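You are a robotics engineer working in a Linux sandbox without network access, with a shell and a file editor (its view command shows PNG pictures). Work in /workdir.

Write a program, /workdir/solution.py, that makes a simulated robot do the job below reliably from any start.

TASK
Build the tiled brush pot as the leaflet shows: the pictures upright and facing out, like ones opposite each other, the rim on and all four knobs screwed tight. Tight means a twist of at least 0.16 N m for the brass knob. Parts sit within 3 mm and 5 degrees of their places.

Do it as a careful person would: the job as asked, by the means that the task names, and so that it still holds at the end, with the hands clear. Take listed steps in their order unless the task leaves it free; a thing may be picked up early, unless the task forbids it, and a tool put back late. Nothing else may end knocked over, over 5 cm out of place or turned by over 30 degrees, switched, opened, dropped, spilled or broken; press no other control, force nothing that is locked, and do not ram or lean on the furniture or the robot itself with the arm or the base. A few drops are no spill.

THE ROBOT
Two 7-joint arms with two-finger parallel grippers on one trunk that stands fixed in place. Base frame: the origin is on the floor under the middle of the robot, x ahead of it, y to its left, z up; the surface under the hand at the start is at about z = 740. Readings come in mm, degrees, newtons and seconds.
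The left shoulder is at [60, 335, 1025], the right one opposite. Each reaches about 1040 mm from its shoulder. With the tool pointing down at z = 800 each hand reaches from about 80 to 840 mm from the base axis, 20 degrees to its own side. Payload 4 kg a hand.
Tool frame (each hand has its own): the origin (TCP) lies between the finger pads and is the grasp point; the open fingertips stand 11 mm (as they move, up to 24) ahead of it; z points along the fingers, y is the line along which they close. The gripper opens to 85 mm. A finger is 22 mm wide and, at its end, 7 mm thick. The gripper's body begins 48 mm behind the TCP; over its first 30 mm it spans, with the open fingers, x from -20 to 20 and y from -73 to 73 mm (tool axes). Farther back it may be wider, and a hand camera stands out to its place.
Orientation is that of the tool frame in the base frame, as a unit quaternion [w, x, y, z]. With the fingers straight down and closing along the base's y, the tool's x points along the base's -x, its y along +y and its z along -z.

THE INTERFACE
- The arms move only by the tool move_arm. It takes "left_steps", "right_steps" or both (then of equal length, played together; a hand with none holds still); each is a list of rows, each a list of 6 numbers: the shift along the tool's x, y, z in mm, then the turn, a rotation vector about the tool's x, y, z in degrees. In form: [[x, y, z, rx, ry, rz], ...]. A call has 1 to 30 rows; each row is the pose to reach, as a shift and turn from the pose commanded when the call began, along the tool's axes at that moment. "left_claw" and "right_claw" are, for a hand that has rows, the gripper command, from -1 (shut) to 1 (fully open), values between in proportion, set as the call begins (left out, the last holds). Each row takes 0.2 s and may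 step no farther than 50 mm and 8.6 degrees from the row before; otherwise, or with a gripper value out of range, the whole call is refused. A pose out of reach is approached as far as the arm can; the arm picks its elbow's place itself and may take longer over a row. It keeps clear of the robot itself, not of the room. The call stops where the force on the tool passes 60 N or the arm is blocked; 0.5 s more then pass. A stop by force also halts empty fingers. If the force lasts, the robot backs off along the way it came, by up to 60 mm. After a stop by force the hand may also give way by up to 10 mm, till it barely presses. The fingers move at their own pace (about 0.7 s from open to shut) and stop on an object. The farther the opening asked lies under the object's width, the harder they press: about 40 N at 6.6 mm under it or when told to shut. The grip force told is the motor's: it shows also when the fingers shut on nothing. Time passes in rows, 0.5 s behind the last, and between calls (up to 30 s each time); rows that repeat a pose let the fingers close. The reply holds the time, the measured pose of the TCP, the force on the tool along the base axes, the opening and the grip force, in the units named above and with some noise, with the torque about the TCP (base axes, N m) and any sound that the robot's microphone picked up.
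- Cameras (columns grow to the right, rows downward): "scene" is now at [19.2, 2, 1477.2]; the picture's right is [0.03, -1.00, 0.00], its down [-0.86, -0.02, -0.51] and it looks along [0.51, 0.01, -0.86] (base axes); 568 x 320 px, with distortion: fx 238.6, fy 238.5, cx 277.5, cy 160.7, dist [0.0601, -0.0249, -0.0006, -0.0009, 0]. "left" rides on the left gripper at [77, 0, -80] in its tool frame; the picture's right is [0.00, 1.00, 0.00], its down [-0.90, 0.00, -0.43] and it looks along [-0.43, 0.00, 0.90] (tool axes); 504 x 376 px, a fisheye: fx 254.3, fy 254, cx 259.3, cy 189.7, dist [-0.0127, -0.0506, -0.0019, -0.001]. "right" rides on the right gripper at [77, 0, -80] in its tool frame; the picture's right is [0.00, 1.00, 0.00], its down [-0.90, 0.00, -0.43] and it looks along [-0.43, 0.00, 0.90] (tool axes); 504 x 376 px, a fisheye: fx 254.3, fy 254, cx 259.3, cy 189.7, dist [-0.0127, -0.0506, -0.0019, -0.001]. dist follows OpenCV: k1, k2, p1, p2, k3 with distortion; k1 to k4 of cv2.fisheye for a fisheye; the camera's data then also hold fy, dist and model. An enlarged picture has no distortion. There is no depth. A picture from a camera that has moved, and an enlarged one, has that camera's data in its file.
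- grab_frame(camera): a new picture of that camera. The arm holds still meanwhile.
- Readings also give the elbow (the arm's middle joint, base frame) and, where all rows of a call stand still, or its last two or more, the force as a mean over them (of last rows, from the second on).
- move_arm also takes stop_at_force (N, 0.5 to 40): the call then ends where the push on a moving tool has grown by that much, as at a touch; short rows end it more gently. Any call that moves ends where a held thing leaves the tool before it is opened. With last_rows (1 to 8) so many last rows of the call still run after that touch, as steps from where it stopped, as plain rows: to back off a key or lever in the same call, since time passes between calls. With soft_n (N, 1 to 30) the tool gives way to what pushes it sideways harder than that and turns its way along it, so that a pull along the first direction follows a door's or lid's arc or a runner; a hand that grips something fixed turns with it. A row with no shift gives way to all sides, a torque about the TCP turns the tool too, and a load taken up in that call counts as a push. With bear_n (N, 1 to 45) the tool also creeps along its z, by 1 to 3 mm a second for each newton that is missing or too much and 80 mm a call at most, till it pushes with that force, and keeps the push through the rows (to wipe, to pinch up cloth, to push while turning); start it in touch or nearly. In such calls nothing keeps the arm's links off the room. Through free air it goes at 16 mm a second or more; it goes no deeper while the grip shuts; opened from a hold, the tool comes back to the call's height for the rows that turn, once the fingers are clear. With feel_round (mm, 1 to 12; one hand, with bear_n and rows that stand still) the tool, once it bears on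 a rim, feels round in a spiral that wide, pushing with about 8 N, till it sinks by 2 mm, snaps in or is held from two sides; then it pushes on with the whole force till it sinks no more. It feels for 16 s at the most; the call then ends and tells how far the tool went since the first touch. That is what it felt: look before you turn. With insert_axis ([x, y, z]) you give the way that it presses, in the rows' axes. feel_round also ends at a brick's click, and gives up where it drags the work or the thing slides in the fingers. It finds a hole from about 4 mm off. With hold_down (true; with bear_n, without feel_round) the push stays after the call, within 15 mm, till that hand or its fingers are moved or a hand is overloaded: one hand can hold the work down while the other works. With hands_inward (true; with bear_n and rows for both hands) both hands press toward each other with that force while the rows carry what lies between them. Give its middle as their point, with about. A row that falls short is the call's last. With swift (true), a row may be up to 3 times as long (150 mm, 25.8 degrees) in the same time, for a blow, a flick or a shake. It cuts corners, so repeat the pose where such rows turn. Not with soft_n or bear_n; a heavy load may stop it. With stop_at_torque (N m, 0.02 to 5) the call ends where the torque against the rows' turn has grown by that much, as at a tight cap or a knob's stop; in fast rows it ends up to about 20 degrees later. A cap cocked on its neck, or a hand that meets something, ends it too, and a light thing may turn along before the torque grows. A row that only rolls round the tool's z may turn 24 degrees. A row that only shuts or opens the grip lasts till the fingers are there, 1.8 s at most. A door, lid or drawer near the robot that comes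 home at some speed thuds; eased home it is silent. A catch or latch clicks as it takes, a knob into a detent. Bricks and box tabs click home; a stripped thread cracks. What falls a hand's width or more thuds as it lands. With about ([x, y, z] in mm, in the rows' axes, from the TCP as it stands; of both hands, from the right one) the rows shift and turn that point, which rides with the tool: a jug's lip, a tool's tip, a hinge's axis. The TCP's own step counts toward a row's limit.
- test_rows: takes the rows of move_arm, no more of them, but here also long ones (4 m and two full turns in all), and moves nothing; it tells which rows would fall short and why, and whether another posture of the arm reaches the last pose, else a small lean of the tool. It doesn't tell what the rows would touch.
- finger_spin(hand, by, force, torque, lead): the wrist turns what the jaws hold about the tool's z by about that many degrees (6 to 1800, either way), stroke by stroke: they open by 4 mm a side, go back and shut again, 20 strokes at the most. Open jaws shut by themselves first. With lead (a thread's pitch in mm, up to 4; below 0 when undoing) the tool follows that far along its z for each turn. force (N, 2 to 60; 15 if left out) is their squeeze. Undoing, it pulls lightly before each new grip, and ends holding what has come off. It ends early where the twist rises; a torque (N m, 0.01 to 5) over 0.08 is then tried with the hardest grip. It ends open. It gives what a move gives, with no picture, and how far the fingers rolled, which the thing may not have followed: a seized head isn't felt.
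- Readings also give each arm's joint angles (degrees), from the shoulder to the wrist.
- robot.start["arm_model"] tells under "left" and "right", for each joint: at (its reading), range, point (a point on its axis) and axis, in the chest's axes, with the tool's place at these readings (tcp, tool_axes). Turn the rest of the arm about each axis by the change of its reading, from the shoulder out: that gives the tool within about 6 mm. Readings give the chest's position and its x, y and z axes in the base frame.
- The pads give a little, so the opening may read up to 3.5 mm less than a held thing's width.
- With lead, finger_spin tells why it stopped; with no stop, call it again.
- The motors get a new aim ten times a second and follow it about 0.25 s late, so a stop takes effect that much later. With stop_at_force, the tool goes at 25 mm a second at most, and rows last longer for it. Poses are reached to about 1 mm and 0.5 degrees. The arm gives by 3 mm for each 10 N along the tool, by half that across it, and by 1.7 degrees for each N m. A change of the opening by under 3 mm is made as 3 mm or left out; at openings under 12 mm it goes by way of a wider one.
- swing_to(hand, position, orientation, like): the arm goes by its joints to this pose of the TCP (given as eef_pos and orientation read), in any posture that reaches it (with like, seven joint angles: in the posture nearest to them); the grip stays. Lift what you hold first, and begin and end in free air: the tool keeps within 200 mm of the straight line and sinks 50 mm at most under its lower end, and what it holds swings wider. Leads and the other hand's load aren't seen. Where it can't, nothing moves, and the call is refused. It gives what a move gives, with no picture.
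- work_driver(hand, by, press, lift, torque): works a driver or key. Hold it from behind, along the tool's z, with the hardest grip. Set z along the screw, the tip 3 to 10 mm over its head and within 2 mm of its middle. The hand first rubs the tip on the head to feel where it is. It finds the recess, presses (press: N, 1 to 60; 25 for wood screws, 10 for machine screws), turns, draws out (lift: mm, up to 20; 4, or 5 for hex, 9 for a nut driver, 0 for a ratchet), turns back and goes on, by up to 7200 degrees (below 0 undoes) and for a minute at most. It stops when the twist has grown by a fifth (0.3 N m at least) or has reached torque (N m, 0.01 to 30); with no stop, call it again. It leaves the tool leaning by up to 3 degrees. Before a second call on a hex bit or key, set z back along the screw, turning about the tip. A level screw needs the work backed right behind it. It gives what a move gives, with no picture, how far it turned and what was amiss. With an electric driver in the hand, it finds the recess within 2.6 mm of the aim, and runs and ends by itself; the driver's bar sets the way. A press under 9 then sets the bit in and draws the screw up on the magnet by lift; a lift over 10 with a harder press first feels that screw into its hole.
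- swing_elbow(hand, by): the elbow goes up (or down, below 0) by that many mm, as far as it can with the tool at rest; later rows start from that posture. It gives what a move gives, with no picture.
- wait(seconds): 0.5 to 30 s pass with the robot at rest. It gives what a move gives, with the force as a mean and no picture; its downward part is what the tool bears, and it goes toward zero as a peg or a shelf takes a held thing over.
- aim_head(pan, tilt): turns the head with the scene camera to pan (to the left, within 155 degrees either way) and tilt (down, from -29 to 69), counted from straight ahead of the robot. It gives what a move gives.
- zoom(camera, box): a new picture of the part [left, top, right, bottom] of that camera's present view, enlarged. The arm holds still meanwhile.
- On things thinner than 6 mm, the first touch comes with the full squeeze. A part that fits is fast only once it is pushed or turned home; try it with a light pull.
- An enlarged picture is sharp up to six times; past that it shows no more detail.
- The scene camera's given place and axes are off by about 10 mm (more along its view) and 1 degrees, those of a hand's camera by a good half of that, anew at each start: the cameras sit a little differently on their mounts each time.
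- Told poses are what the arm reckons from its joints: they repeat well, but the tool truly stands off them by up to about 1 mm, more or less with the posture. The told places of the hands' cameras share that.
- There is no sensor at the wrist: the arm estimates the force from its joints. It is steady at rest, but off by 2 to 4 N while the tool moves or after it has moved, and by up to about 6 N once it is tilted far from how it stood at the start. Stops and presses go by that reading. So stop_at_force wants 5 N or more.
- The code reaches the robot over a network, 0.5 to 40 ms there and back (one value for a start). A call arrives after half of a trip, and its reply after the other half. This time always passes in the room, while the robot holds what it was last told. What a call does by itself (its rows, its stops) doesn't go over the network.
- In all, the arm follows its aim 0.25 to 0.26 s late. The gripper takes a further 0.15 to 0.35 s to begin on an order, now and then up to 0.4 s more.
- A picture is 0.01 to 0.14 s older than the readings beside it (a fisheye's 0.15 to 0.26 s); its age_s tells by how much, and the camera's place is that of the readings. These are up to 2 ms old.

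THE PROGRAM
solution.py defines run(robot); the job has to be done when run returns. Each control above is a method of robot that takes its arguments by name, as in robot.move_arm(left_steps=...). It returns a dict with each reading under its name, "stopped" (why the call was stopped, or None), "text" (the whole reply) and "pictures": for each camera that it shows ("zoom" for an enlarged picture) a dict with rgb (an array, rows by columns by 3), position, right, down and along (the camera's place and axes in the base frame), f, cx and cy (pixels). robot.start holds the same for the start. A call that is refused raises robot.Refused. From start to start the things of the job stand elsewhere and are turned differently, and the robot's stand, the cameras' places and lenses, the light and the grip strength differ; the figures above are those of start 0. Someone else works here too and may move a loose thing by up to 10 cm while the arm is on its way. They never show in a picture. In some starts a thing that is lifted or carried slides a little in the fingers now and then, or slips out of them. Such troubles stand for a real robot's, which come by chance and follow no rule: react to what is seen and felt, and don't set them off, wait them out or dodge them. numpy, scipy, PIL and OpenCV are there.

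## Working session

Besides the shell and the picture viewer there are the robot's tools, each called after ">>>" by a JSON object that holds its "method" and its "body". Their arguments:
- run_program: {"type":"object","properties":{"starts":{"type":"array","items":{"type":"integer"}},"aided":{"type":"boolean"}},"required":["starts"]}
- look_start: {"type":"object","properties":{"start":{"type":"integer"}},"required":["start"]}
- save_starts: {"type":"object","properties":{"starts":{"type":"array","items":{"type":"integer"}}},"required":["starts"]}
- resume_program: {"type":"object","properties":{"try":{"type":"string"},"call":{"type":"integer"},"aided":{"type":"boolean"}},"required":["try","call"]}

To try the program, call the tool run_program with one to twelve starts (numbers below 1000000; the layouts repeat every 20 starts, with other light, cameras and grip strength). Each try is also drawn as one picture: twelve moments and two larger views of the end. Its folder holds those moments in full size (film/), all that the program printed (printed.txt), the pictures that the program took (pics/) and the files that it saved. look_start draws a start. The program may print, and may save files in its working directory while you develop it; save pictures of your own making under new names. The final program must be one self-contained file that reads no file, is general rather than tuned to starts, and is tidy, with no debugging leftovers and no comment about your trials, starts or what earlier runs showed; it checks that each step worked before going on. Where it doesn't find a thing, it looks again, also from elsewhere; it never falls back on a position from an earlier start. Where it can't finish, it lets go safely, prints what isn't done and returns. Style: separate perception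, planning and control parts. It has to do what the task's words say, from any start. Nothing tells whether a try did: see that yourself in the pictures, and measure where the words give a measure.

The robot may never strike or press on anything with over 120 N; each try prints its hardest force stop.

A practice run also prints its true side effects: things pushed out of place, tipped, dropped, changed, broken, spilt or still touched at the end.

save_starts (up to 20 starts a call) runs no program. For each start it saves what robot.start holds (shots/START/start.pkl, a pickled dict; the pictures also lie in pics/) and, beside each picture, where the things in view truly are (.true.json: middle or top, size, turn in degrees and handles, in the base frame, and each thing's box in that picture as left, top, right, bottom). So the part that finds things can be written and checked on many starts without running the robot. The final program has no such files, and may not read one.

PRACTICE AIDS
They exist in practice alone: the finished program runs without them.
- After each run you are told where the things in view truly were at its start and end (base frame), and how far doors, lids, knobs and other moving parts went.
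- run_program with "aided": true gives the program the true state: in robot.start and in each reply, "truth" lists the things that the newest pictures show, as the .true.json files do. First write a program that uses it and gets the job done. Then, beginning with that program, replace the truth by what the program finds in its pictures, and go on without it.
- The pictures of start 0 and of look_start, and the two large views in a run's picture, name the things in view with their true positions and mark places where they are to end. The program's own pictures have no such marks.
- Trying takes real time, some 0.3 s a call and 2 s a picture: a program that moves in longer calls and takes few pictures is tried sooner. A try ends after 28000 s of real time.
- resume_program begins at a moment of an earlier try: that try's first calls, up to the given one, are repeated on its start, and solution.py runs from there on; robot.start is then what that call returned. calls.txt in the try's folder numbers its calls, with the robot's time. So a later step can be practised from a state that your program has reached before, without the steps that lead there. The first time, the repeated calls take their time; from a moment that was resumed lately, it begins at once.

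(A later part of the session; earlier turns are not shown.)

>>> {"method": "run_program", "body": {"starts": [93,94,98,99,136,156]}}

```text
start 93: the program ran to its end; ended at 1966 s after 812 calls; force stops 0; side effects: none; picture: runs/054_start93/film.png
truly, at the start (base frame, mm): pot base middle [594.0, -6.0, 809.0], turned 8.0 degrees; grooved post middle [524.0, 181.0, 804.0], turned -88.0 degrees; tall fish tile middle [432.0, -154.0, 802.0], turned -90.0 degrees; grooved post middle [585.0, 184.0, 804.0], turned 2.0 degrees; tall flower tile middle [494.0, -154.0, 802.0], turned -90.0 degrees; grooved post middle [647.0, 186.0, 804.0], turned -88.0 degrees; tall fish tile middle [556.0, -154.0, 802.0], turned -90.0 degrees; grooved post middle [709.0, 188.0, 804.0], turned -178.0 degrees; tall flower tile middle [618.0, -155.0, 802.0], turned -90.0 degrees; square rim middle [617.0, 394.0, 746.0], turned 98.0 degrees; brass knob middle [626.0, -326.0, 749.0], turned -28.0 degrees; brass knob middle [744.0, -118.0, 749.0], turned 47.0 degrees; brass knob middle [695.0, -193.0, 749.0], turned 83.0 degrees; brass knob middle [540.0, -386.0, 749.0], turned 86.0 degrees; tile rack middle [525.0, -154.0, 759.0], turned -90.0 degrees; peg stand middle [616.0, 185.0, 757.0], turned -88.0 degrees
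truly, at the end (base frame, mm): pot base middle [592.0, -6.0, 809.0], turned 7.0 degrees; grooved post middle [542.0, 34.0, 804.0], turned -83.0 degrees; tall fish tile middle [637.0, -1.0, 807.0], turned 97.0 degrees; grooved post middle [553.0, -57.0, 804.0], turned 7.0 degrees; tall flower tile middle [587.0, 40.0, 807.0], turned -173.0 degrees; grooved post middle [632.0, 44.0, 804.0], turned -173.0 degrees; tall fish tile middle [548.0, -11.0, 807.0], turned -83.0 degrees; grooved post middle [643.0, -45.0, 804.0], turned 97.0 degrees; tall flower tile middle [598.0, -51.0, 807.0], turned 8.0 degrees; square rim middle [592.0, -6.0, 863.0], turned 97.0 degrees; brass knob middle [553.0, -56.0, 878.0], turned 10.0 degrees; brass knob middle [542.0, 33.0, 878.0], turned 35.0 degrees; brass knob middle [642.0, -45.0, 878.0], turned 59.0 degrees; brass knob middle [631.0, 44.0, 878.0], turned 96.0 degrees; unfired yellow dish middle [434.0, 590.0, 750.0], turned -83.0 degrees; unfired yellow dish middle [521.0, 590.0, 750.0], turned -95.0 degrees
The pot is built; its knobs bore twists of [0.3, 0.26, 0.26, 0.26] N m.

start 94: the program ran to its end; ended at 1651 s after 731 calls; force stops 0; side effects: pot knob0 is still touched; picture: runs/054_start94/film.png
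truly, at the start (base frame, mm): pot base middle [551.0, 63.0, 809.0], turned -99.0 degrees; grooved post middle [399.0, 201.0, 804.0], turned -94.0 degrees; tall fish tile middle [347.0, -231.0, 802.0], turned -90.0 degrees; grooved post middle [460.0, 197.0, 804.0], turned -4.0 degrees; tall flower tile middle [409.0, -231.0, 802.0], turned -90.0 degrees; grooved post middle [522.0, 193.0, 804.0], turned -94.0 degrees; tall fish tile middle [471.0, -231.0, 802.0], turned -90.0 degrees; grooved post middle [584.0, 189.0, 804.0], turned 176.0 degrees; tall flower tile middle [533.0, -231.0, 802.0], turned -90.0 degrees; square rim middle [569.0, 370.0, 746.0], turned -68.0 degrees; brass knob middle [681.0, 77.0, 749.0], turned 159.0 degrees; brass knob middle [558.0, -373.0, 749.0], turned -168.0 degrees; brass knob middle [446.0, 22.0, 749.0], turned 93.0 degrees; brass knob middle [658.0, -139.0, 749.0], turned -175.0 degrees; peg stand middle [491.0, 195.0, 757.0], turned -94.0 degrees; tile rack middle [440.0, -231.0, 759.0], turned -90.0 degrees
truly, at the end (base frame, mm): pot base middle [550.0, 64.0, 809.0], turned -100.0 degrees; grooved post middle [602.0, 101.0, 804.0], turned 171.0 degrees; tall fish tile middle [558.0, 108.0, 807.0], turned 170.0 degrees; grooved post middle [513.0, 116.0, 804.0], turned -99.0 degrees; tall flower tile middle [595.0, 56.0, 807.0], turned 80.0 degrees; grooved post middle [498.0, 26.0, 804.0], turned -10.0 degrees; tall fish tile middle [543.0, 20.0, 807.0], turned -9.0 degrees; grooved post middle [587.0, 12.0, 804.0], turned 80.0 degrees; tall flower tile middle [506.0, 71.0, 807.0], turned -100.0 degrees; square rim middle [550.0, 63.0, 863.0], turned -100.0 degrees; brass knob middle [681.0, 76.0, 770.0], turned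 158.0 degrees; brass knob middle [587.0, 12.0, 878.0], turned -136.0 degrees; brass knob middle [513.0, 115.0, 878.0], turned 85.0 degrees; brass knob middle [602.0, 101.0, 878.0], turned 169.0 degrees; leaflet middle [817.0, -15.0, 873.0], turned -91.0 degrees; peg stand middle [492.0, 195.0, 757.0], turned -93.0 degrees
Looking again: no knob can be brought to the pot.
Looking again: there is no clear way for the right arm.
Looking again: there is no clear way for the right arm.
Looking again: there is no clear way for the right arm.
Looking again: there is no clear way for the right arm.
Looking again: there is no clear way for the right arm.
Looking again: there is no clear way for the right arm.
Looking again: there is no clear way for the right arm.
Looking again: there is no clear way for the right arm.
Looking again: there is no clear way for the right arm.
Looking again: there is no clear way for the right arm.
Not done: 1 knob(s) not in place.

start 98: the program ran to its end; ended at 2045 s after 831 calls; force stops 0; side effects: none; picture: runs/054_start98/film.png
truly, at the start (base frame, mm): pot base middle [472.0, 96.0, 809.0], turned -80.0 degrees; grooved post middle [369.0, 290.0, 804.0], turned -63.0 degrees; tall fish tile middle [447.0, -81.0, 802.0], turned -83.0 degrees; grooved post middle [424.0, 318.0, 804.0], turned 27.0 degrees; tall flower tile middle [508.0, -74.0, 802.0], turned -83.0 degrees; grooved post middle [479.0, 347.0, 804.0], turned -63.0 degrees; tall fish tile middle [570.0, -67.0, 802.0], turned -83.0 degrees; grooved post middle [534.0, 375.0, 804.0], turned -153.0 degrees; tall flower tile middle [631.0, -60.0, 802.0], turned -83.0 degrees; square rim middle [587.0, 515.0, 746.0], turned -11.0 degrees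; brass knob middle [546.0, -190.0, 749.0], turned -10.0 degrees; brass knob middle [749.0, -88.0, 749.0], turned 34.0 degrees; brass knob middle [496.0, -367.0, 749.0], turned -175.0 degrees; brass knob middle [631.0, -192.0, 749.0], turned 110.0 degrees; peg stand middle [451.0, 332.0, 757.0], turned -63.0 degrees; tile rack middle [539.0, -71.0, 759.0], turned -83.0 degrees
truly, at the end (base frame, mm): pot base middle [472.0, 93.0, 809.0], turned -81.0 degrees; grooved post middle [421.0, 130.0, 804.0], turned -81.0 degrees; tall fish tile middle [466.0, 137.0, 807.0], turned -171.0 degrees; grooved post middle [434.0, 41.0, 804.0], turned 8.0 degrees; tall flower tile middle [517.0, 98.0, 807.0], turned 98.0 degrees; grooved post middle [510.0, 144.0, 804.0], turned -172.0 degrees; tall fish tile middle [478.0, 48.0, 807.0], turned 8.0 degrees; grooved post middle [523.0, 54.0, 804.0], turned 99.0 degrees; tall flower tile middle [428.0, 85.0, 807.0], turned -81.0 degrees; square rim middle [472.0, 92.0, 863.0], turned -81.0 degrees; brass knob middle [510.0, 144.0, 878.0], turned -25.0 degrees; brass knob middle [421.0, 131.0, 878.0], turned 87.0 degrees; brass knob middle [434.0, 42.0, 878.0], turned -146.0 degrees; brass knob middle [523.0, 55.0, 878.0], turned 122.0 degrees; unfired yellow dish middle [384.0, 690.0, 750.0], turned -83.0 degrees; unfired yellow dish middle [471.0, 690.0, 750.0], turned -95.0 degrees
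The pot is built; its knobs bore twists of [0.3, 0.3, 0.3, 0.3] N m.

start 99: the program ran to its end; ended at 2111 s after 886 calls; force stops 0; side effects: none; picture: runs/054_start99/film.png
truly, at the start (base frame, mm): pot base middle [617.0, -111.0, 809.0], turned -125.0 degrees; grooved post middle [445.0, 83.0, 804.0], turned -103.0 degrees; tall fish tile middle [452.0, -361.0, 802.0], turned -89.0 degrees; grooved post middle [506.0, 69.0, 804.0], turned -13.0 degrees; tall flower tile middle [514.0, -360.0, 802.0], turned -89.0 degrees; grooved post middle [566.0, 56.0, 804.0], turned -103.0 degrees; tall fish tile middle [576.0, -359.0, 802.0], turned -89.0 degrees; grooved post middle [627.0, 42.0, 804.0], turned 167.0 degrees; tall flower tile middle [638.0, -357.0, 802.0], turned -89.0 degrees; square rim middle [514.0, 241.0, 746.0], turned 131.0 degrees; brass knob middle [648.0, -491.0, 749.0], turned -47.0 degrees; brass knob middle [401.0, -199.0, 749.0], turned 130.0 degrees; brass knob middle [438.0, -449.0, 749.0], turned -131.0 degrees; brass knob middle [447.0, -503.0, 749.0], turned -121.0 degrees; tile rack middle [545.0, -359.0, 759.0], turned -89.0 degrees; peg stand middle [536.0, 62.0, 757.0], turned -103.0 degrees
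truly, at the end (base frame, mm): pot base middle [614.0, -118.0, 809.0], turned -127.0 degrees; grooved post middle [605.0, -55.0, 804.0], turned -125.0 degrees; tall fish tile middle [642.0, -82.0, 807.0], turned 143.0 degrees; grooved post middle [623.0, -181.0, 804.0], turned 53.0 degrees; tall flower tile middle [651.0, -145.0, 807.0], turned 53.0 degrees; grooved post middle [551.0, -128.0, 804.0], turned -37.0 degrees; tall fish tile middle [587.0, -154.0, 807.0], turned -37.0 degrees; grooved post middle [678.0, -109.0, 804.0], turned 143.0 degrees; tall flower tile middle [579.0, -92.0, 807.0], turned -127.0 degrees; square rim middle [614.0, -118.0, 863.0], turned 143.0 degrees; brass knob middle [623.0, -181.0, 878.0], turned -34.0 degrees; brass knob middle [677.0, -109.0, 878.0], turned 106.0 degrees; brass knob middle [605.0, -55.0, 878.0], turned -101.0 degrees; brass knob middle [551.0, -127.0, 878.0], turned -98.0 degrees; unfired yellow dish middle [434.0, 490.0, 750.0], turned -83.0 degrees; unfired teal cup middle [519.0, 580.0, 762.0], turned -95.0 degrees
Looking again: the rim slipped out of the fingers.
Looking again: the fingers met something on the way to the rim.
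The pot is built; its knobs bore twists of [0.3, 0.3, 0.26, 0.3] N m.

start 136: the program ran to its end; ended at 2061 s after 854 calls; force stops 0; side effects: none; picture: runs/054_start136/film.png
truly, at the start (base frame, mm): pot base middle [506.0, 100.0, 809.0], turned 180.0 degrees; grooved post middle [303.0, 259.0, 804.0], turned -97.0 degrees; tall fish tile middle [393.0, -252.0, 802.0], turned -60.0 degrees; grooved post middle [364.0, 251.0, 804.0], turned -7.0 degrees; tall flower tile middle [446.0, -221.0, 802.0], turned -60.0 degrees; grooved post middle [426.0, 243.0, 804.0], turned -97.0 degrees; tall fish tile middle [500.0, -190.0, 802.0], turned -60.0 degrees; grooved post middle [487.0, 235.0, 804.0], turned 173.0 degrees; tall flower tile middle [554.0, -159.0, 802.0], turned -60.0 degrees; square rim middle [362.0, 399.0, 746.0], turned 13.0 degrees; brass knob middle [299.0, -139.0, 749.0], turned -63.0 degrees; brass knob middle [529.0, -67.0, 749.0], turned 21.0 degrees; brass knob middle [278.0, -62.0, 749.0], turned -53.0 degrees; brass knob middle [309.0, -261.0, 749.0], turned -144.0 degrees; tile rack middle [473.0, -205.0, 759.0], turned -60.0 degrees; leaflet middle [745.0, -34.0, 873.0], turned -89.0 degrees
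truly, at the end (base frame, mm): pot base middle [508.0, 92.0, 809.0], turned -180.0 degrees; grooved post middle [464.0, 137.0, 804.0], turned -90.0 degrees; tall fish tile middle [508.0, 47.0, 807.0], turned 0.0 degrees; grooved post middle [554.0, 47.0, 804.0], turned 89.0 degrees; tall flower tile middle [553.0, 92.0, 807.0], turned 91.0 degrees; grooved post middle [464.0, 47.0, 804.0], turned -2.0 degrees; tall fish tile middle [509.0, 137.0, 807.0], turned -180.0 degrees; grooved post middle [553.0, 138.0, 804.0], turned 179.0 degrees; tall flower tile middle [464.0, 92.0, 807.0], turned -90.0 degrees; square rim middle [509.0, 92.0, 863.0], turned 0.0 degrees; brass knob middle [463.0, 137.0, 878.0], turned -65.0 degrees; brass knob middle [464.0, 47.0, 878.0], turned -8.0 degrees; brass knob middle [553.0, 137.0, 878.0], turned -36.0 degrees; brass knob middle [554.0, 47.0, 878.0], turned -122.0 degrees; unfired yellow dish middle [371.0, 640.0, 750.0], turned -95.0 degrees; unfired yellow dish middle [284.0, 640.0, 750.0], turned -83.0 degrees
Looking again: the fingers met something on the way to the rim.
The pot is built; its knobs bore twists of [0.3, 0.3, 0.3, 0.3] N m.

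start 156: the program ran to its end; ended at 1960 s after 807 calls; force stops 0; side effects: none; picture: runs/054_start156/film.png
truly, at the start (base frame, mm): pot base middle [506.0, 100.0, 809.0], turned 180.0 degrees; grooved post middle [303.0, 259.0, 804.0], turned -97.0 degrees; tall fish tile middle [393.0, -252.0, 802.0], turned -60.0 degrees; grooved post middle [364.0, 251.0, 804.0], turned -7.0 degrees; tall flower tile middle [446.0, -221.0, 802.0], turned -60.0 degrees; grooved post middle [426.0, 243.0, 804.0], turned -97.0 degrees; tall fish tile middle [500.0, -190.0, 802.0], turned -60.0 degrees; grooved post middle [487.0, 235.0, 804.0], turned 173.0 degrees; tall flower tile middle [554.0, -159.0, 802.0], turned -60.0 degrees; square rim middle [362.0, 399.0, 746.0], turned 13.0 degrees; brass knob middle [299.0, -139.0, 749.0], turned -63.0 degrees; brass knob middle [529.0, -67.0, 749.0], turned 21.0 degrees; brass knob middle [278.0, -62.0, 749.0], turned -53.0 degrees; brass knob middle [309.0, -261.0, 749.0], turned -144.0 degrees; peg stand middle [395.0, 247.0, 757.0], turned -97.0 degrees; tile rack middle [473.0, -205.0, 759.0], turned -60.0 degrees
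truly, at the end (base frame, mm): pot base middle [503.0, 101.0, 809.0], turned 179.0 degrees; grooved post middle [459.0, 147.0, 804.0], turned -91.0 degrees; tall fish tile middle [504.0, 146.0, 807.0], turned 178.0 degrees; grooved post middle [547.0, 55.0, 804.0], turned 90.0 degrees; tall flower tile middle [547.0, 100.0, 807.0], turned 89.0 degrees; grooved post middle [457.0, 57.0, 804.0], turned -2.0 degrees; tall fish tile middle [502.0, 57.0, 807.0], turned -2.0 degrees; grooved post middle [549.0, 145.0, 804.0], turned 179.0 degrees; tall flower tile middle [459.0, 102.0, 807.0], turned -91.0 degrees; square rim middle [503.0, 100.0, 863.0], turned -1.0 degrees; brass knob middle [459.0, 147.0, 878.0], turned -66.0 degrees; brass knob middle [457.0, 57.0, 878.0], turned -10.0 degrees; brass knob middle [549.0, 145.0, 878.0], turned -34.0 degrees; brass knob middle [547.0, 55.0, 878.0], turned -131.0 degrees; unfired yellow dish middle [371.0, 640.0, 750.0], turned -95.0 degrees; unfired yellow dish middle [284.0, 640.0, 750.0], turned -83.0 degrees
The pot is built; its knobs bore twists of [0.3, 0.3, 0.3, 0.3] N m.
```

View /workdir/runs/054_start94/film.png

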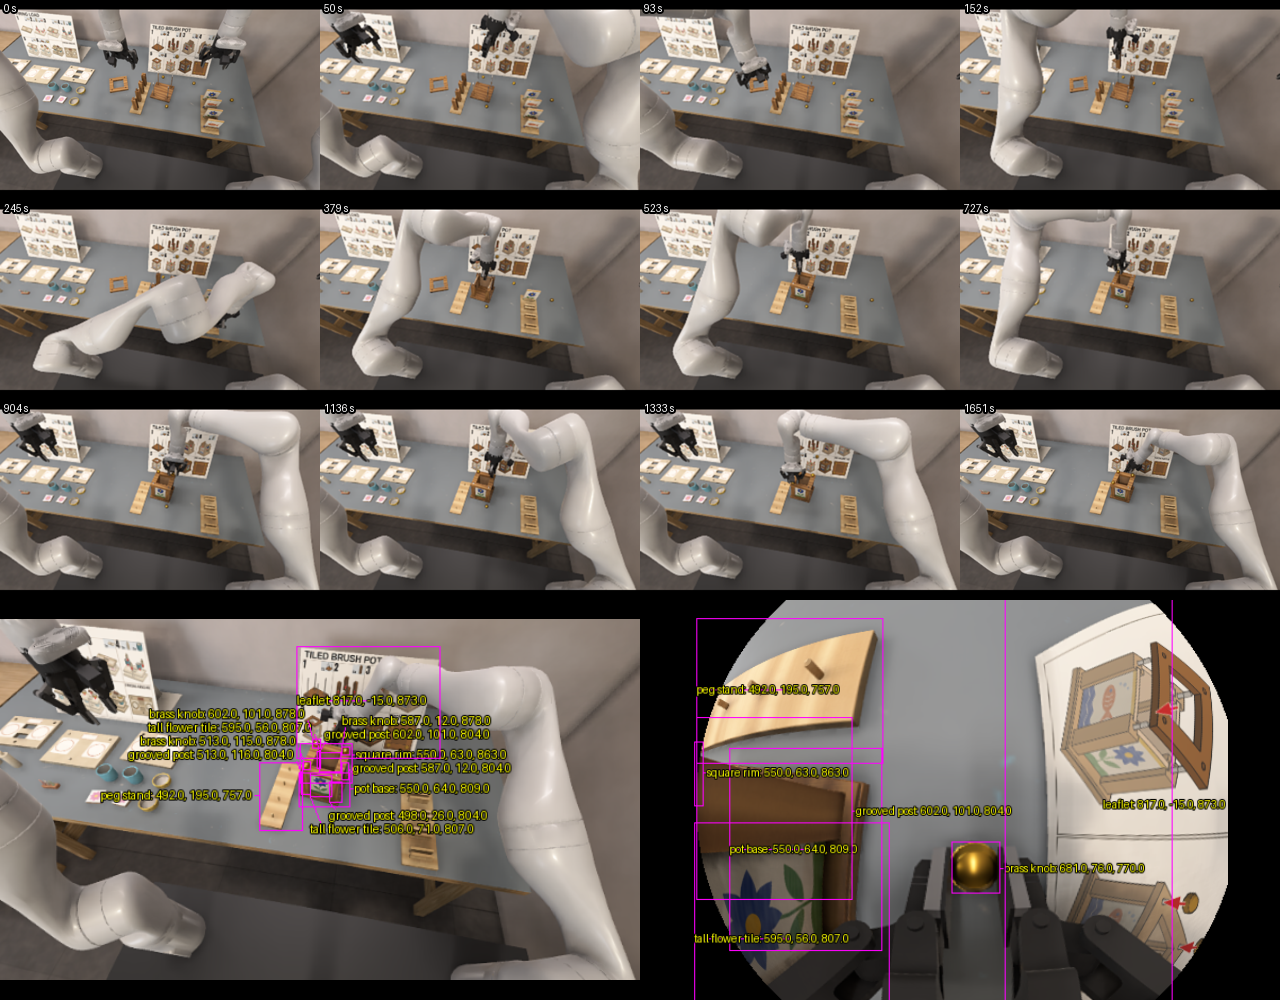

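```bash
cd /workdir; cmp solution.py final_c.py && echo same; tail -110 runs/054_start94/calls.txt | awk '{printf "%s:%s:%s ", $1,$2,$4}'; echo; cat src/regrip.py; ls -d runs/*_start14 runs/*_start34 runs/*_start74 runs/*_start54 2>/dev/null
```

```text
same
622:1403.0:finger_spin 623:1408.7:finger_spin 624:1414.1:finger_spin 625:1419.5:finger_spin 626:1431.3:finger_spin 627:1436.4:finger_spin 628:1441.5:finger_spin 629:1446.6:finger_spin 630:1458.3:finger_spin 631:1463.7:finger_spin 632:1468.8:finger_spin 633:1474.5:finger_spin 634:1493.4:finger_spin 635:1504.4:finger_spin 636:1505.5:move_arm 637:1506.8:move_arm 638:1511.2:move_arm 639:1515.7:move_arm 640:1515.7:zoom 641:1516.2:zoom 642:1517.7:move_arm 643:1518.9:move_arm 644:1519.6:move_arm 645:1520.3:move_arm 646:1521.6:move_arm 647:1522.7:move_arm 648:1523.8:move_arm 649:1525.1:move_arm 650:1526.2:move_arm 651:1527.3:move_arm 652:1528.4:move_arm 653:1529.5:move_arm 654:1530.6:move_arm 655:1531.9:move_arm 656:1533.0:move_arm 657:1533.7:move_arm 658:1535.0:move_arm 659:1536.3:move_arm 660:1537.4:move_arm 661:1538.8:move_arm 662:1540.2:move_arm 663:1541.2:move_arm 664:1553.9:finger_spin 665:1566.2:finger_spin 666:1579.8:finger_spin 667:1580.7:move_arm 668:1582.0:move_arm 669:1583.8:move_arm 670:1588.7:move_arm 671:1590.7:test_rows 672:1590.7:test_rows 673:1590.8:test_rows 674:1590.8:test_rows 675:1591.1:test_rows 676:1591.1:test_rows 677:1591.1:test_rows 678:1591.2:test_rows 679:1594.5:move_arm 680:1594.5:zoom 681:1596.7:move_arm 682:1596.7:zoom 683:1599.2:move_arm 684:1599.2:zoom 685:1601.2:move_arm 686:1601.2:zoom 687:1604.6:move_arm 688:1606.9:move_arm 689:1606.9:zoom 690:1609.1:move_arm 691:1609.1:zoom 692:1611.6:move_arm 693:1611.6:zoom 694:1613.5:move_arm 695:1613.5:zoom 696:1622.7:move_arm 697:1625.0:test_rows 698:1625.0:test_rows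 699:1625.1:test_rows 700:1625.1:test_rows 701:1625.1:test_rows 702:1626.2:move_arm 703:1630.9:move_arm 704:1635.2:move_arm 705:1635.2:zoom 706:1635.9:move_arm 707:1638.0:move_arm 708:1639.2:move_arm 709:1640.8:move_arm 710:1640.9:zoom 711:1641.1:test_rows 712:1641.8:zoom 713:1642.0:test_rows 714:1642.8:zoom 715:1643.1:test_rows 716:1643.8:zoom 717:1644.1:test_rows 718:1644.8:zoom 719:1645.1:test_rows 720:1645.8:zoom 721:1646.1:test_rows 722:1646.8:zoom 723:1647.1:test_rows 724:1647.9:zoom 725:1648.1:test_rows 726:1648.9:zoom 727:1649.1:test_rows 728:1649.9:zoom 729:1650.1:test_rows 730:1650.9:zoom 731:1651.1:test_rows 


# ======================================================================================
# Planning, 2: standing up a part that has fallen
# ======================================================================================

MOST_TILT = 62.0  # of the tool
FINGER_ROOM = 10.0  # how much wider than the part the fingers open
APPROACH = 45.0
LAID_DOWN = 8.0  # the cost of leaving a part lying, to be stood up with another grip
GRAZING = 20.0  # the cost of a grip that has no room to spare
TABLE_SPOTS = list(itertools.product(range(430, 721, 58), range(-425, 401, 55)))

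# Patches that the pads can take: a frame whose y axis is the closing line, the width, and half sizes along x and z
PATCHES = {
    'post': [(upright(0, 0, z, yaw), 24.0, 12, 15) for z in (18, 52, 87) for yaw in (0, 90)],
    'tile': [(upright(x, 0, z), 7.0, 14, 14) for x, z in itertools.product((-23, 0, 23), (14, 50, 84)) if x or z != 50]
    + [(upright(0, 0, z, 90), 74.5, 3.5, 12) for z in (20, 50, 80)],
    'rim': [(upright(0, 0, 0, side) @ pose((0, 47.5, 6)), 25.0, 15, 6) for side in range(0, 360, 90)],
    'knob': [(upright(0, 0, 8.7, yaw), 21.2, 2.9, 4.6) for yaw in range(0, 180, 30)]
    + [(pose((0, 0, 9.5), turn([90, 0, 0])), 19.0, 2.5, 2.5)],
}
LYING_TURNS = {'post': range(0, 360, 90), 'tile': range(0, 360, 90), 'rim': (), 'knob': range(0, 360, 30)}
HARMLESS_DROP = {'post': 0.0, 'tile': 0.0, 'rim': 0.0, 'knob': 2.5}


@dataclass
class Regrip:
    hand: str
    width: float
    grasp: np.ndarray
    rest: np.ndarray = None


def on_table(part, rotation):
    """The part's pose, turned that way, with its middle over the origin and its lowest point on the table."""
    turned = part.at(pose(rotation=rotation))
    lowest = transform(turned.pose, part.shape.points)[:, 2].min()
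    return pose((*-turned.middle[:2], TABLE_Z - lowest), rotation)


def resting_ways(part):
    """(Cost, pose) for standing upright, for lying with the top towards -x and for standing on the head."""
    lying = [(LAID_DOWN, turn([0, 0, -90]) @ turn([90, 0, 0]) @ turn(UP * yaw)) for yaw in LYING_TURNS[part.kind]]
    ways = [(0.0, np.eye(3)), *lying, (2 * LAID_DOWN, turn([180, 0, 0]))]
    return [(cost, on_table(part, rotation)) for cost, rotation in ways]


def headroom(tool, width):
    """How far the gripper stays over the table, with more to spare the farther back it is."""
    body = gripper_shape(width).skin
    spare = 0.1 * np.maximum(fingertip_reach(width) - 12 - body[:, 2], 0)
    return float(np.min(transform(tool, body)[:, 2] - spare)) - TABLE_Z


def slanting_grasps(part):
    """(Cost, width, tool pose in the part's frame) for grips that suit the part as it lies and some way to rest it."""
    offsets = np.array(list(itertools.product(range(-12, 13, 2), [0], range(-7, 19))), float)
    ways = resting_ways(part)
    for (frame, width, half_x, half_z), angle, roll in itertools.product(PATCHES[part.kind], range(0, 360, 15), (0, 180)):
        tip = fingertip_reach(width)
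        aimed = backed(frame @ pose(rotation=turn([0, angle, 0]) @ turn(UP * roll)), tip)
        pick = part.pose @ aimed
        if tool_tilt(pick) > MOST_TILT:
            continue
        grid = list(itertools.product(np.linspace(-half_x, half_x, 9), [0], np.linspace(-half_z, half_z, 9)))
        patch = transform(inverse(aimed) @ frame, grid) - offsets[:, None]
        areas = 4 * half_x * half_z * np.mean((np.abs(patch[..., 0]) < 11) & (patch[..., 2] < tip), axis=1)
        areas[headroom(pick, width) + offsets @ pick[2, :3] < 1] = 0
        lever = np.linalg.norm(transform(part.pose, frame[:3, 3]) - part.middle)
        for _, rest in ways:
            put = rest @ aimed
            if tool_tilt(put) <= MOST_TILT:
                usable = areas * (headroom(put, width) + offsets @ put[2, :3] > 1 - HARMLESS_DROP[part.kind])
                merit = usable - 0.3 * np.linalg.norm(offsets, axis=1)
                for best in {np.argmax(merit * (offsets[:, 2] <= depth)) for depth in (np.inf, -1, -7)}:
                    if usable[best] > 15:
                        cost = 40 / usable[best] + lever / 60 + (tool_tilt(pick) / 50) ** 2
                        yield cost, width, aimed @ pose(offsets[best])
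                if usable.max() > 15:
                    break


def tightness(tool, width, solids):
    """How tight it is for the opened gripper on its way down and along its fingers to a pose.

    The last stretch is made by feel, so there it may graze something if there is no other way.
    """
    body, ready = gripper_body(min(width + FINGER_ROOM, 85)), backed(tool, APPROACH)
    near = min(room(backed(tool, back), body, solids) for back in (0, 15, 30))
    if near < -2:
        return np.inf
    far = min(room(raised(ready, up), body, solids) for up in (0, 35, 70, 110))
    return np.inf if far < 3 else (max(0, 20 - min(near, far)) / 10) ** 2 + GRAZING * (near < 1.5)


def free_spots(others):
    """(Cost, place) for the spots on the table that have room round them."""
    solids = Solids(others)
    gaps = [solids.clearance(np.array([(x, y, TABLE_Z + 5)]), 130) for x, y in TABLE_SPOTS]
    return [(((130 - gap) / 40) ** 2, np.array([x, y, TABLE_Z])) for (x, y), gap in zip(TABLE_SPOTS, gaps) if gap > 40]


def next_grip_cost(hand, part, width, solids):
    """How hard it will be to stand up a lying part, for which the tool has to lean over it from its top."""
    if not 45 < tilt_of(part.pose) < 135:
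        return 0.0
    tool = backed(tool_pose(part.middle, bearing(part.pose[:3, 2]), 45), fingertip_reach(width))
    return strain(hand, tool) + tightness(tool, width, solids)


def plan_rests(hand, tool, held, width, spots, solids):
    """Goes through (cost, pose) for putting down a part that is held at a pose, the best first."""
    grasp, options = inverse(held.pose), []
    for way_cost, way in resting_ways(held):
        tilt = tool_tilt(way @ grasp)
        if tilt > MOST_TILT + 4 or headroom(way @ grasp, width) < -0.5 - HARMLESS_DROP[held.kind]:
            continue
        for (cost, spot), yaw in itertools.product(spots, range(-45, 46, 30) if way_cost else range(0, 360, 30)):
            rest = upright(*spot[:2], 0, bearing(spot - shoulder(hand)) + yaw) @ way
            cost += way_cost + (tilt / 50) ** 2 + flat_distance(rest, tool) / 400
            options.append((cost, rest))

    def further_cost(rest):
        put = rest @ grasp
        cost = strain(hand, put) + strain(hand, raised(put, 60)) + abs(winding(hand, put) - winding(hand, tool)) / 300
        if np.isinf(cost) or solids.clearance(held.at(rest).skin) < 15:
            return np.inf
        return cost + tightness(put, width, solids) + min(next_grip_cost(hand, held.at(rest), width, solids), GRAZING)

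    return ranked(options, further_cost)


def plan_regrips(part, others, whim):
    """Goes through the ways to take a part from where it lies and put it down better, the best first."""
    spots, solids, itself = free_spots(others), Solids(others), Solids([part])
    options = []
    for (cost, width, grasp), hand in itertools.product(slanting_grasps(part), SIDES):
        pick = part.pose @ grasp
        cost += whim() + strain(hand, pick) + strain(hand, backed(pick, APPROACH))
        options.append((cost, Regrip(hand, width, grasp)))

    def further_cost(plan):
        pick = part.pose @ plan.grasp
        cost = np.inf if tightness(pick, plan.width, itself) > GRAZING else tightness(pick, plan.width, solids)
        if np.isinf(cost):
            return cost
        rests = plan_rests(plan.hand, pick, part.at(inverse(plan.grasp)), plan.width, spots, solids)
        rest_cost, plan.rest = next(rests, (np.inf, None))
        return cost + rest_cost

    return (plan for _, plan in ranked(options, further_cost))


def rest_as_held(hand, part, spots):
    """Where to lower a part just as it is held, if there is no better way to put it down."""
    spot = min(spots, key=lambda option: option[0] + np.linalg.norm(option[1] - shoulder(hand)) / 100)[1]
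    return shifted(on_table(part, part.pose[:3, :3]), (*spot[:2], 0))
runs/016_start34
runs/024_start34
runs/038_start74
runs/042_start74
runs/043_start74
```

```bash
cd /workdir && cat src/survey.py
```

```text
# ======================================================================================
# Perception, 2: finding things on the table
# ======================================================================================

CELL = 2.0
MAP_X, MAP_Y = np.meshgrid(np.arange(200, 940, CELL), np.arange(-700, 700, CELL), indexing='ij')

# A footprint: its half sizes, those of its window, and the turn after which it looks the same
FOOTPRINTS = {
    'base': ((64, 64), None, 90), 'rim': ((60, 60), (35, 35), 90), 'knob': ((7, 7), None, 1),
    'stand': ((35, 125), None, 180), 'rack': ((47.5, 125), None, 180),
}


class TableMap:
    """The table from above. Only what several views agree on is kept, so tall things do not smear."""

    def __init__(self, views, others=()):
        cells = np.dstack([MAP_X, MAP_Y, np.full(MAP_X.shape, TABLE_Z + 8)])
        warmth, light = zip(*(self.layers(view, cells, others) for view in views))
        self.warmth = self.agreed(warmth)
        self.wood = np.clip((self.warmth - 0.15) / 0.2, 0, 1)
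        self.paper = np.clip((self.agreed(np.maximum(np.add(light, 0.05), warmth)) - 0.15) / 0.2, 0, 1)  # blank or printed

    @staticmethod
    def layers(view, cells, others):
        """How much redder and how much lighter than the bare table each cell looks."""
        coarse = cells[::5, ::5]
        shown = view.shows(coarse.reshape(-1, 3), others).reshape(coarse.shape[:2])
        shown = ndimage.binary_erosion(shown, border_value=1).repeat(5, 0).repeat(5, 1)
        colour = np.log(view.sample(cells) + 4)
        warmth, light = colour[..., 0] - colour[..., 2], colour.mean(2)
        middle = shown & (MAP_X > 340) & (MAP_X < 700) & (np.abs(MAP_Y) < 480)
        if not middle.any():
            return np.full(shown.shape, np.inf), np.full(shown.shape, np.inf)
        warmth -= np.percentile(warmth[middle], 35)
        light -= np.median(light[middle & (np.abs(warmth) < 0.08)])
        return np.where(shown, warmth, np.inf), np.where(shown, light, np.inf)

    @staticmethod
    def agreed(layers):
        """The lower quartile over the views that show a cell."""
        rank = np.isfinite(layers).sum(0) // 4
        values = np.take_along_axis(np.sort(layers, axis=0), rank[None], axis=0)[0]
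        return np.where(np.isfinite(values), values, 0).astype(np.float32)

    @staticmethod
    def best_place(layer, pattern, size, yaws):
        """Where a pattern, a function that says what is inside and outside it, fits the layer best."""
        steps = np.arange(-size, size + 1, CELL)
        x, y = np.meshgrid(steps, steps, indexing='ij')
        best = (-np.inf, None)
        for yaw in yaws:
            cos, sin = np.cos(np.radians(yaw)), np.sin(np.radians(yaw))
            inside, outside = pattern(cos * x + sin * y, cos * y - sin * x)
            kernel = (inside / inside.sum() - outside / outside.sum()).astype(np.float32)
            scores = cv2.filter2D(layer, -1, kernel, borderType=cv2.BORDER_CONSTANT)
            cell = np.unravel_index(np.argmax(scores), scores.shape)
            if scores[cell] > best[0]:
                best = (scores[cell], upright(MAP_X[cell], MAP_Y[cell], TABLE_Z, yaw))
        return best

    def take(self, kind):
        """The best wood-coloured footprint of this kind, if there is one; it is then rubbed out."""
        (half_x, half_y), window, period = FOOTPRINTS[kind]
        gap = 9 if kind == 'knob' else 2

        def pattern(x, y):
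            beyond = np.maximum(np.abs(x) - half_x, np.abs(y) - half_y)
            hollow = (np.abs(x) < window[0]) & (np.abs(y) < window[1]) if window else np.zeros(x.shape, bool)
            return (beyond < 0) & ~hollow, ((beyond > gap) & (beyond < gap + 10)) | hollow

        size = 2 * round(np.hypot(half_x + gap + 10, half_y + gap + 10) / 2)
        score, place = self.best_place(self.wood, pattern, size, np.arange(0, period, 3))
        return self.rub_out(Part(kind, place), 5) if score > 0.55 else None

    def take_knobs(self, count):
        knobs = []
        for _ in range(count + 4):
            knob = self.take('knob')
            if knob is None or len(knobs) == count:
                break
            if self.warmth[np.hypot(MAP_X - knob.pose[0, 3], MAP_Y - knob.pose[1, 3]) < 8].mean() > 0.5:
                knobs.append(knob)
        return knobs

    def take_leaflet(self):
        """The tent card, by the long bright foot that it turns to the robot."""
        def pattern(x, y):
            span = np.abs(y) < 210
            beside = (np.abs(y) > 214) & (np.abs(y) < 240) & (x > 0) & (x < 30)
            return span & (x > 0) & (x < 30), (span & (x < -4) & (x > -24)) | beside

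        score, place = self.best_place(self.paper, pattern, 244, np.arange(-30, 31, 2))
        return self.rub_out(Part('leaflet', place), 8) if score > 0.5 else None

    def without(self, parts):
        for part in parts:
            self.rub_out(part, 5)
        return self

    def rub_out(self, part, margin):
        low, high = part.shape.boxes[:, 0].min(0) - margin, part.shape.boxes[:, 1].max(0) + margin
        cells = transform(inverse(part.pose), np.dstack([MAP_X, MAP_Y, np.full(MAP_X.shape, TABLE_Z + 8)]))
        covered = np.all((cells > low) & (cells < high), axis=2)
        self.wood[covered] = self.paper[covered] = 0
        return part


def picture_on(tile, views, others):
    """Which picture the views show on the tile's -y face: a red fish, a blue flower or none."""
    x, z = np.meshgrid(np.linspace(-26, 26, 27), np.linspace(48, 84, 19))
    points = transform(tile.pose, np.dstack([x, np.full(x.shape, -3.6), z]))
    colours = []
    for view in views:
        if unit(view.eye - tile.middle) @ tile.pose[:3, 1] < -0.12:
            colours.append(view.sample(points).reshape(-1, 3)[view.shows(points.reshape(-1, 3), others)])
    if sum(map(len, colours)) < 200:
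        return None
    colours = np.log(np.concatenate(colours) + 4)
    red, green, blue = (colours - np.median(colours - colours.mean(1, keepdims=True), axis=0)).T
    fish, flower = np.mean(red - green > 0.22), np.mean(blue - red > 0.22)
    if max(fish, flower) < 0.08:
        return None
    return 'fish' if fish > flower else 'flower'


def turned_to_grooves(post, views, others):
    """The post's pose, turned by quarters so that its grooves lie where the views show notches in its top."""
    sides = [post.pose @ upright(0, 0, 0, yaw) for yaw in range(0, 360, 90)]
    notched = np.array([support([Part('post', side, SHAPES['notch'])], views, others) for side in sides])
    return sides[np.argmax(notched + np.roll(notched, -1))]


def locate(part, view, others, slacks=None):
    """The pose of an upright part near where it is expected, or None."""
    slacks = slacks or ((UNMOVED, ON_TABLE) if part.kind in ('rim', 'knob') else (IN_HOLDER,))
    slack = slacks[-1]
    seen = match_near_first([part], [view], slacks, others)
    part = part.at(seen.motion @ part.pose)
    turns = {'post': lambda: [turned_to_grooves(part, [view], others)],
             'knob': lambda: [part.pose @ upright(0, 0, 0, yaw) for yaw in (0, -10, 10)]}.get(part.kind, lambda: [part.pose])
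    seen, start = max(((match([part.at(start)], [view], (1, 1, *slack[2:]), others), start) for start in turns()),
                      key=lambda pair: pair[0].support)
    return seen.motion @ start if seen.found else None


def identify(expected, view, others):
    """The post or tile that stands at a place in a holder, or None; a tile counts only if its picture shows."""
    found = locate(expected, view, others)
    if found is None:
        return None
    if expected.kind == 'post':
        return expected.at(found)
    for tile in (expected.at(found), expected.at(found @ upright(0, 0, 0, 180))):
        tile.picture = picture_on(tile, [view], others)
        if tile.picture:
            return tile
    return None
```

```bash
cd /workdir && wc -l src/*.py && cat src/control.py
```

```text
    51 src/arm0.py
   260 src/control.py
    94 src/debug.py
   286 src/edges.py
    26 src/exp1.py
    12 src/exp10.py
     4 src/exp11.py
    12 src/exp12.py
    10 src/exp13.py
     1 src/exp14.py
    49 src/exp15.py
    43 src/exp2.py
    11 src/exp3.py
    33 src/exp4.py
    34 src/exp5.py
    32 src/exp6.py
    30 src/exp7.py
    35 src/exp8.py
    13 src/exp9.py
   107 src/geometry.py
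     7 src/head.py
   607 src/job.py
   322 src/parts.py
   365 src/planning.py
   158 src/regrip.py
   252 src/strays.py
   161 src/survey.py
  3015 total


# ======================================================================================
# Control: moving one arm, gripping and taking pictures
# ======================================================================================

ROWS_PER_CALL = 28
ROW_SWING = 7.4
ROW_ROLL = 12.0


class Mishap(Exception):
    """A step did not go as planned; the table has to be looked at anew."""


class Refusal(Mishap):
    """The robot would not take a call, and nothing has moved."""


class Link:
    """The robot and its newest readings."""

    def __init__(self, robot):
        self.robot = robot
        self.readings = robot.start

    def call(self, name, **arguments):
        try:
            reply = getattr(self.robot, name)(**arguments)
        except self.robot.Refused as refusal:
            raise Refusal(f'{name} was refused: {refusal}') from refusal
        if 'left_eef_pos' in reply:
            self.readings = reply
        return reply


class Arm:
    def __init__(self, link, hand):
        self.link, self.hand = link, hand
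        self.lens = Lens(link.readings['pictures'][hand], self.pose)
        self.load = None  # the held part, posed in the tool frame
        self.gripped = None  # the same, as it was before any sliding
        self.lost = None  # where the last part was let go of or lost
        self.is_stuck = False  # its last move through free air fell short

    def reading(self, name):
        return self.link.readings[f'{self.hand}_{name}']

    @property
    def pose(self):
        w, x, y, z = self.reading('orientation')
        return pose(self.reading('eef_pos'), Rotation.from_quat([x, y, z, w]).as_matrix())

    @property
    def yaw(self):
        return wound_yaw(self.hand, self.pose, 180 - self.reading('joint angles')[6])

    @property
    def opening(self):
        return self.reading('grip_width')

    def gripper(self, tool=None):
        return Part('gripper', self.pose if tool is None else tool, gripper_shape(round(self.opening)))

    def carried(self, tool=None):
        """The held part in the base frame, as a list of one or none."""
        return [self.load.at((self.pose if tool is None else tool) @ self.load.pose)] if self.load else []

    def occluders(self, tool=None):
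        return [self.gripper(tool), *self.carried(tool)]

    @property
    def body(self):
        """The gripper and its load, in the tool frame."""
        return Solids(self.occluders(np.eye(4)))

    def rows(self, poses):
        steps = [inverse(self.pose) @ tool for tool in poses]
        return {f'{self.hand}_steps': [[float(value) for value in np.r_[step[:3, 3], turn_vector(step)]] for step in steps]}

    def send(self, poses, **options):
        """One call through the poses; tells why it was stopped, if it was."""
        stopped = self.link.call('move_arm', **self.rows(poses), **options)['stopped']
        if self.load and (self.opening < 2.5 or 'left the tool' in (stopped or '')):
            kind = self.load.kind
            self.release(HANDLING[kind].opening)
            raise Mishap(f'the {kind} slipped out of the fingers')
        return stopped

    def can_reach(self, goals):
        """Whether the joints would let the arm go through the poses in turn."""
        poses, yaw = [self.pose], self.yaw
        for goal in goals:
            goal_yaw = wound_yaw(self.hand, goal, winding(self.hand, goal))
            poses += rows_along([poses[-1], *line(poses[-1], yaw, goal, goal_yaw)], 200.0, 60.0)
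            yaw = goal_yaw
        try:
            return 'every row is in reach' in self.link.call('test_rows', **self.rows(poses[1:]))['text']
        except Refusal:
            return False

    def follow(self, path, step, still=0, **options):
        """Go along closely spaced poses, in as many calls as that takes."""
        rows = rows_along([self.pose, *path], step, ROW_SWING)
        size = int(np.ceil(len(rows) / np.ceil(len(rows) / ROWS_PER_CALL)))
        for first in range(0, len(rows), size):
            pause = rows[-1:] * still if first + size >= len(rows) else []
            stopped = self.send(rows[first:first + size] + pause, **options)
            if stopped:
                return stopped
        return None

    def glide(self, goal, step=20.0, still=0, **options):
        """A straight move."""
        path = line(self.pose, self.yaw, goal, self.yaw + wrap(tool_yaw(goal) - self.yaw), step / 4)
        return self.follow(path, step, still, **options)

    def feel_to(self, goal, force, step):
        """A slow straight move that ends at a touch; tells whether there was one.

        The force reading drifts as the arm moves, so a touch counts only if the tool then gets no farther.
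        """
        for _ in range(6):
            before = self.pose
            if not self.glide(goal, step, stop_at_force=force):
                return False
            if self.miss(before)[0] < 1.5:
                break
            step = 2.0 if self.reading('force')[2] > force / 2 else step
            if self.reading('force')[2] > 2 * force:
                break
        return True

    def miss(self, goal):
        return difference(goal, self.pose)

    def travel(self, goal, solids, still=2):
        """A move through free air, over whatever is in the way."""
        stretches = route(self.hand, self.pose, self.yaw, goal, self.body, solids, 32 if self.load else 20)
        if stretches is None:
            raise Mishap(f'there is no clear way for the {self.hand} arm')
        for stretch in stretches:
            sinks = self.pose[2, 3] - stretch[-1][2, 3] > 2 * flat_distance(self.pose, stretch[-1])
            stopped = self.follow(stretch, 25.0 if sinks else 42.0, still if stretch is stretches[-1] else 0)
            distance, angle = self.miss(stretch[-1])
            self.is_stuck = bool(stopped) or distance > 8 or angle > 4
            if self.is_stuck:
                raise Mishap(f'the {self.hand} arm did not arrive: {stopped or "out of reach"}')

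    def home_in(self, goal, point):
        """Come down on a pose till a point that rides with the tool is right over its place."""
        for _ in range(4):
            self.glide(goal, step=10.0)
            if np.linalg.norm((transform(self.pose, point) - transform(goal, point))[:2]) < 0.5:
                return

    def set_opening(self, width):
        if abs(width - self.opening) > 3:
            self.send([self.pose], **{f'{self.hand}_claw': float(np.clip(width / 42.5 - 1, -1, 1))})

    def take(self, part, grasp, width):
        """Come in along the fingers from just short of a grasp and shut them on the part."""
        goal, opening = part.pose @ grasp, self.opening
        if self.feel_to(goal, 8.0, 5.0) and self.miss(goal)[0] > 3:
            self.glide(backed(goal, APPROACH))
            raise Mishap(f'the fingers met something on the way to the {part.kind}')
        self.set_opening(0)
        if abs(self.opening - width) > 2:
            self.set_opening(opening)
            self.glide(backed(goal, APPROACH))
            raise Mishap(f'the fingers did not shut on the {part.kind}')
        self.load = self.gripped = part.at(centred_in_fingers(inverse(self.pose) @ part.pose, grasp))

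    def release(self, width):
        self.lost, self.load = self.carried()[0], None
        self.set_opening(width)

    def roll(self, goal, degrees, **options):
        """Turn about the tool's own axis, by about that much, while drifting to the goal."""
        path = line(self.pose, self.yaw, goal, self.yaw + degrees + wrap(tool_yaw(goal) - self.yaw - degrees))
        return self.send(rows_along([self.pose, *path], 10.0, ROW_ROLL), **options)

    def spin(self, degrees, torque, squeeze):
        """Let the wrist turn what is between the fingers; tells how far it rolled and whether it reached the torque."""
        reply = self.link.call('finger_spin', hand=self.hand, by=degrees, torque=torque, force=squeeze, lead=1.0)
        return reply['fingers rolled'], 'torque' in (reply['stopped'] or '')

    def find_flats(self, sides):
        """Try the grip at several turns of the wrist and stop just short of where it is narrowest; tells its mean width."""
        start, opening = self.pose, self.opening
        angles, widths = np.linspace(0, 360 / sides, 6, endpoint=False), []
        for angle in angles:
            self.glide(start @ upright(0, 0, 0, angle))
            self.set_opening(0)
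            widths.append(self.opening)
            self.set_opening(opening)
        narrowest = np.angle(-np.exp(1j * sides * np.radians(angles)) @ widths, deg=True) % 360 / sides
        self.glide(start @ upright(0, 0, 0, narrowest - 2.5), still=1)
        return np.mean(widths)

    @property
    def is_contorted(self):
        joints = self.reading('joint angles')
        return abs(joints[0]) > 105 or joints[1] < -5 or abs(joints[2]) > 125 or abs(joints[4]) > 120 or joints[5] < 0

    @property
    def is_askew(self):
        """Whether the elbow has drifted from its place over the line from shoulder to wrist."""
        joints = self.reading('joint angles')
        return joints[1] < 0 or abs(joints[2]) > 45

    def swing(self, goal):
        """Go by the joints to a pose in free air, arriving with the elbow up; stay if that cannot be done."""
        x, y, z, w = Rotation.from_matrix(goal[:3, :3]).as_quat()
        heading = -SIDES[self.hand] * bearing(wrist_offset(self.hand, goal))
        like = [heading, 20, 0, 90, 0, 70, 180 - winding(self.hand, goal)]
        with contextlib.suppress(Refusal):
            self.link.call('swing_to', hand=self.hand, position=goal[:3, 3].tolist(),
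                           orientation=[float(value) for value in (w, x, y, z)], like=[float(value) for value in like])

    def snap(self, box, occluders):
        return self.lens.view(self.link.call('zoom', camera=self.hand, box=box)['pictures']['zoom'], occluders)

    def picture_of(self, parts, margin, occluders):
        points = np.concatenate([transform(part.pose, part.shape.points) for part in parts])
        seen = self.lens.sees(self.pose, points, occluders)
        return self.snap(self.lens.box_around(self.pose, points[seen] if seen.any() else points, margin), occluders)

    def look_at(self, parts, margin):
        """An enlarged picture of what the gripper and its load leave in sight of the parts."""
        return self.picture_of(parts, margin, self.occluders())

    def spot_load(self, pivots, slides, slack):
        """The held part as a picture shows it, or None; it may have turned between the pads and slid down."""
        turned = [self.pose @ pose(rotation=turn([0, pivot, 0])) @ self.gripped.pose for pivot in pivots]
        guesses = self.carried() + [self.load.at(raised(one, -slide)) for one in turned for slide in slides]
        fingers = Part('gripper', self.pose, fingers_shape(self.opening))
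        seen = match_held(guesses, slack, self.picture_of(guesses, 10, [fingers]), self.pose)
        return self.load.at(inverse(self.pose) @ seen.motion @ guesses[0].pose) if seen.found else None

    def check_load(self):
        """See how far the held part has slid; tells whether it was made out.

        A tile shows only its edge, which is easily taken for things behind it, so it is allowed little leeway.
        """
        kind = self.load.kind
        seen = self.spot_load([0], np.arange(0, HANDLING[kind].slide, 5), IN_FINGERS if kind == 'tile' else SLIPPED)
        self.load = seen or self.load
        return seen is not None

    def load_has_turned(self):
        """Whether a touch has turned the held tile between the pads; if so, its pose is brought roughly up to date.

        Only turns that leave its side in the camera's sight are tried, as its top alone fits almost anywhere.
        """
        seen = self.spot_load(range(-16, 25, 8), range(-22, 23, 11), SLIPPED)
        if seen is None or difference(seen.pose, self.load.pose)[1] < 3:
            return False
        self.load = self.gripped = seen
        return True
```

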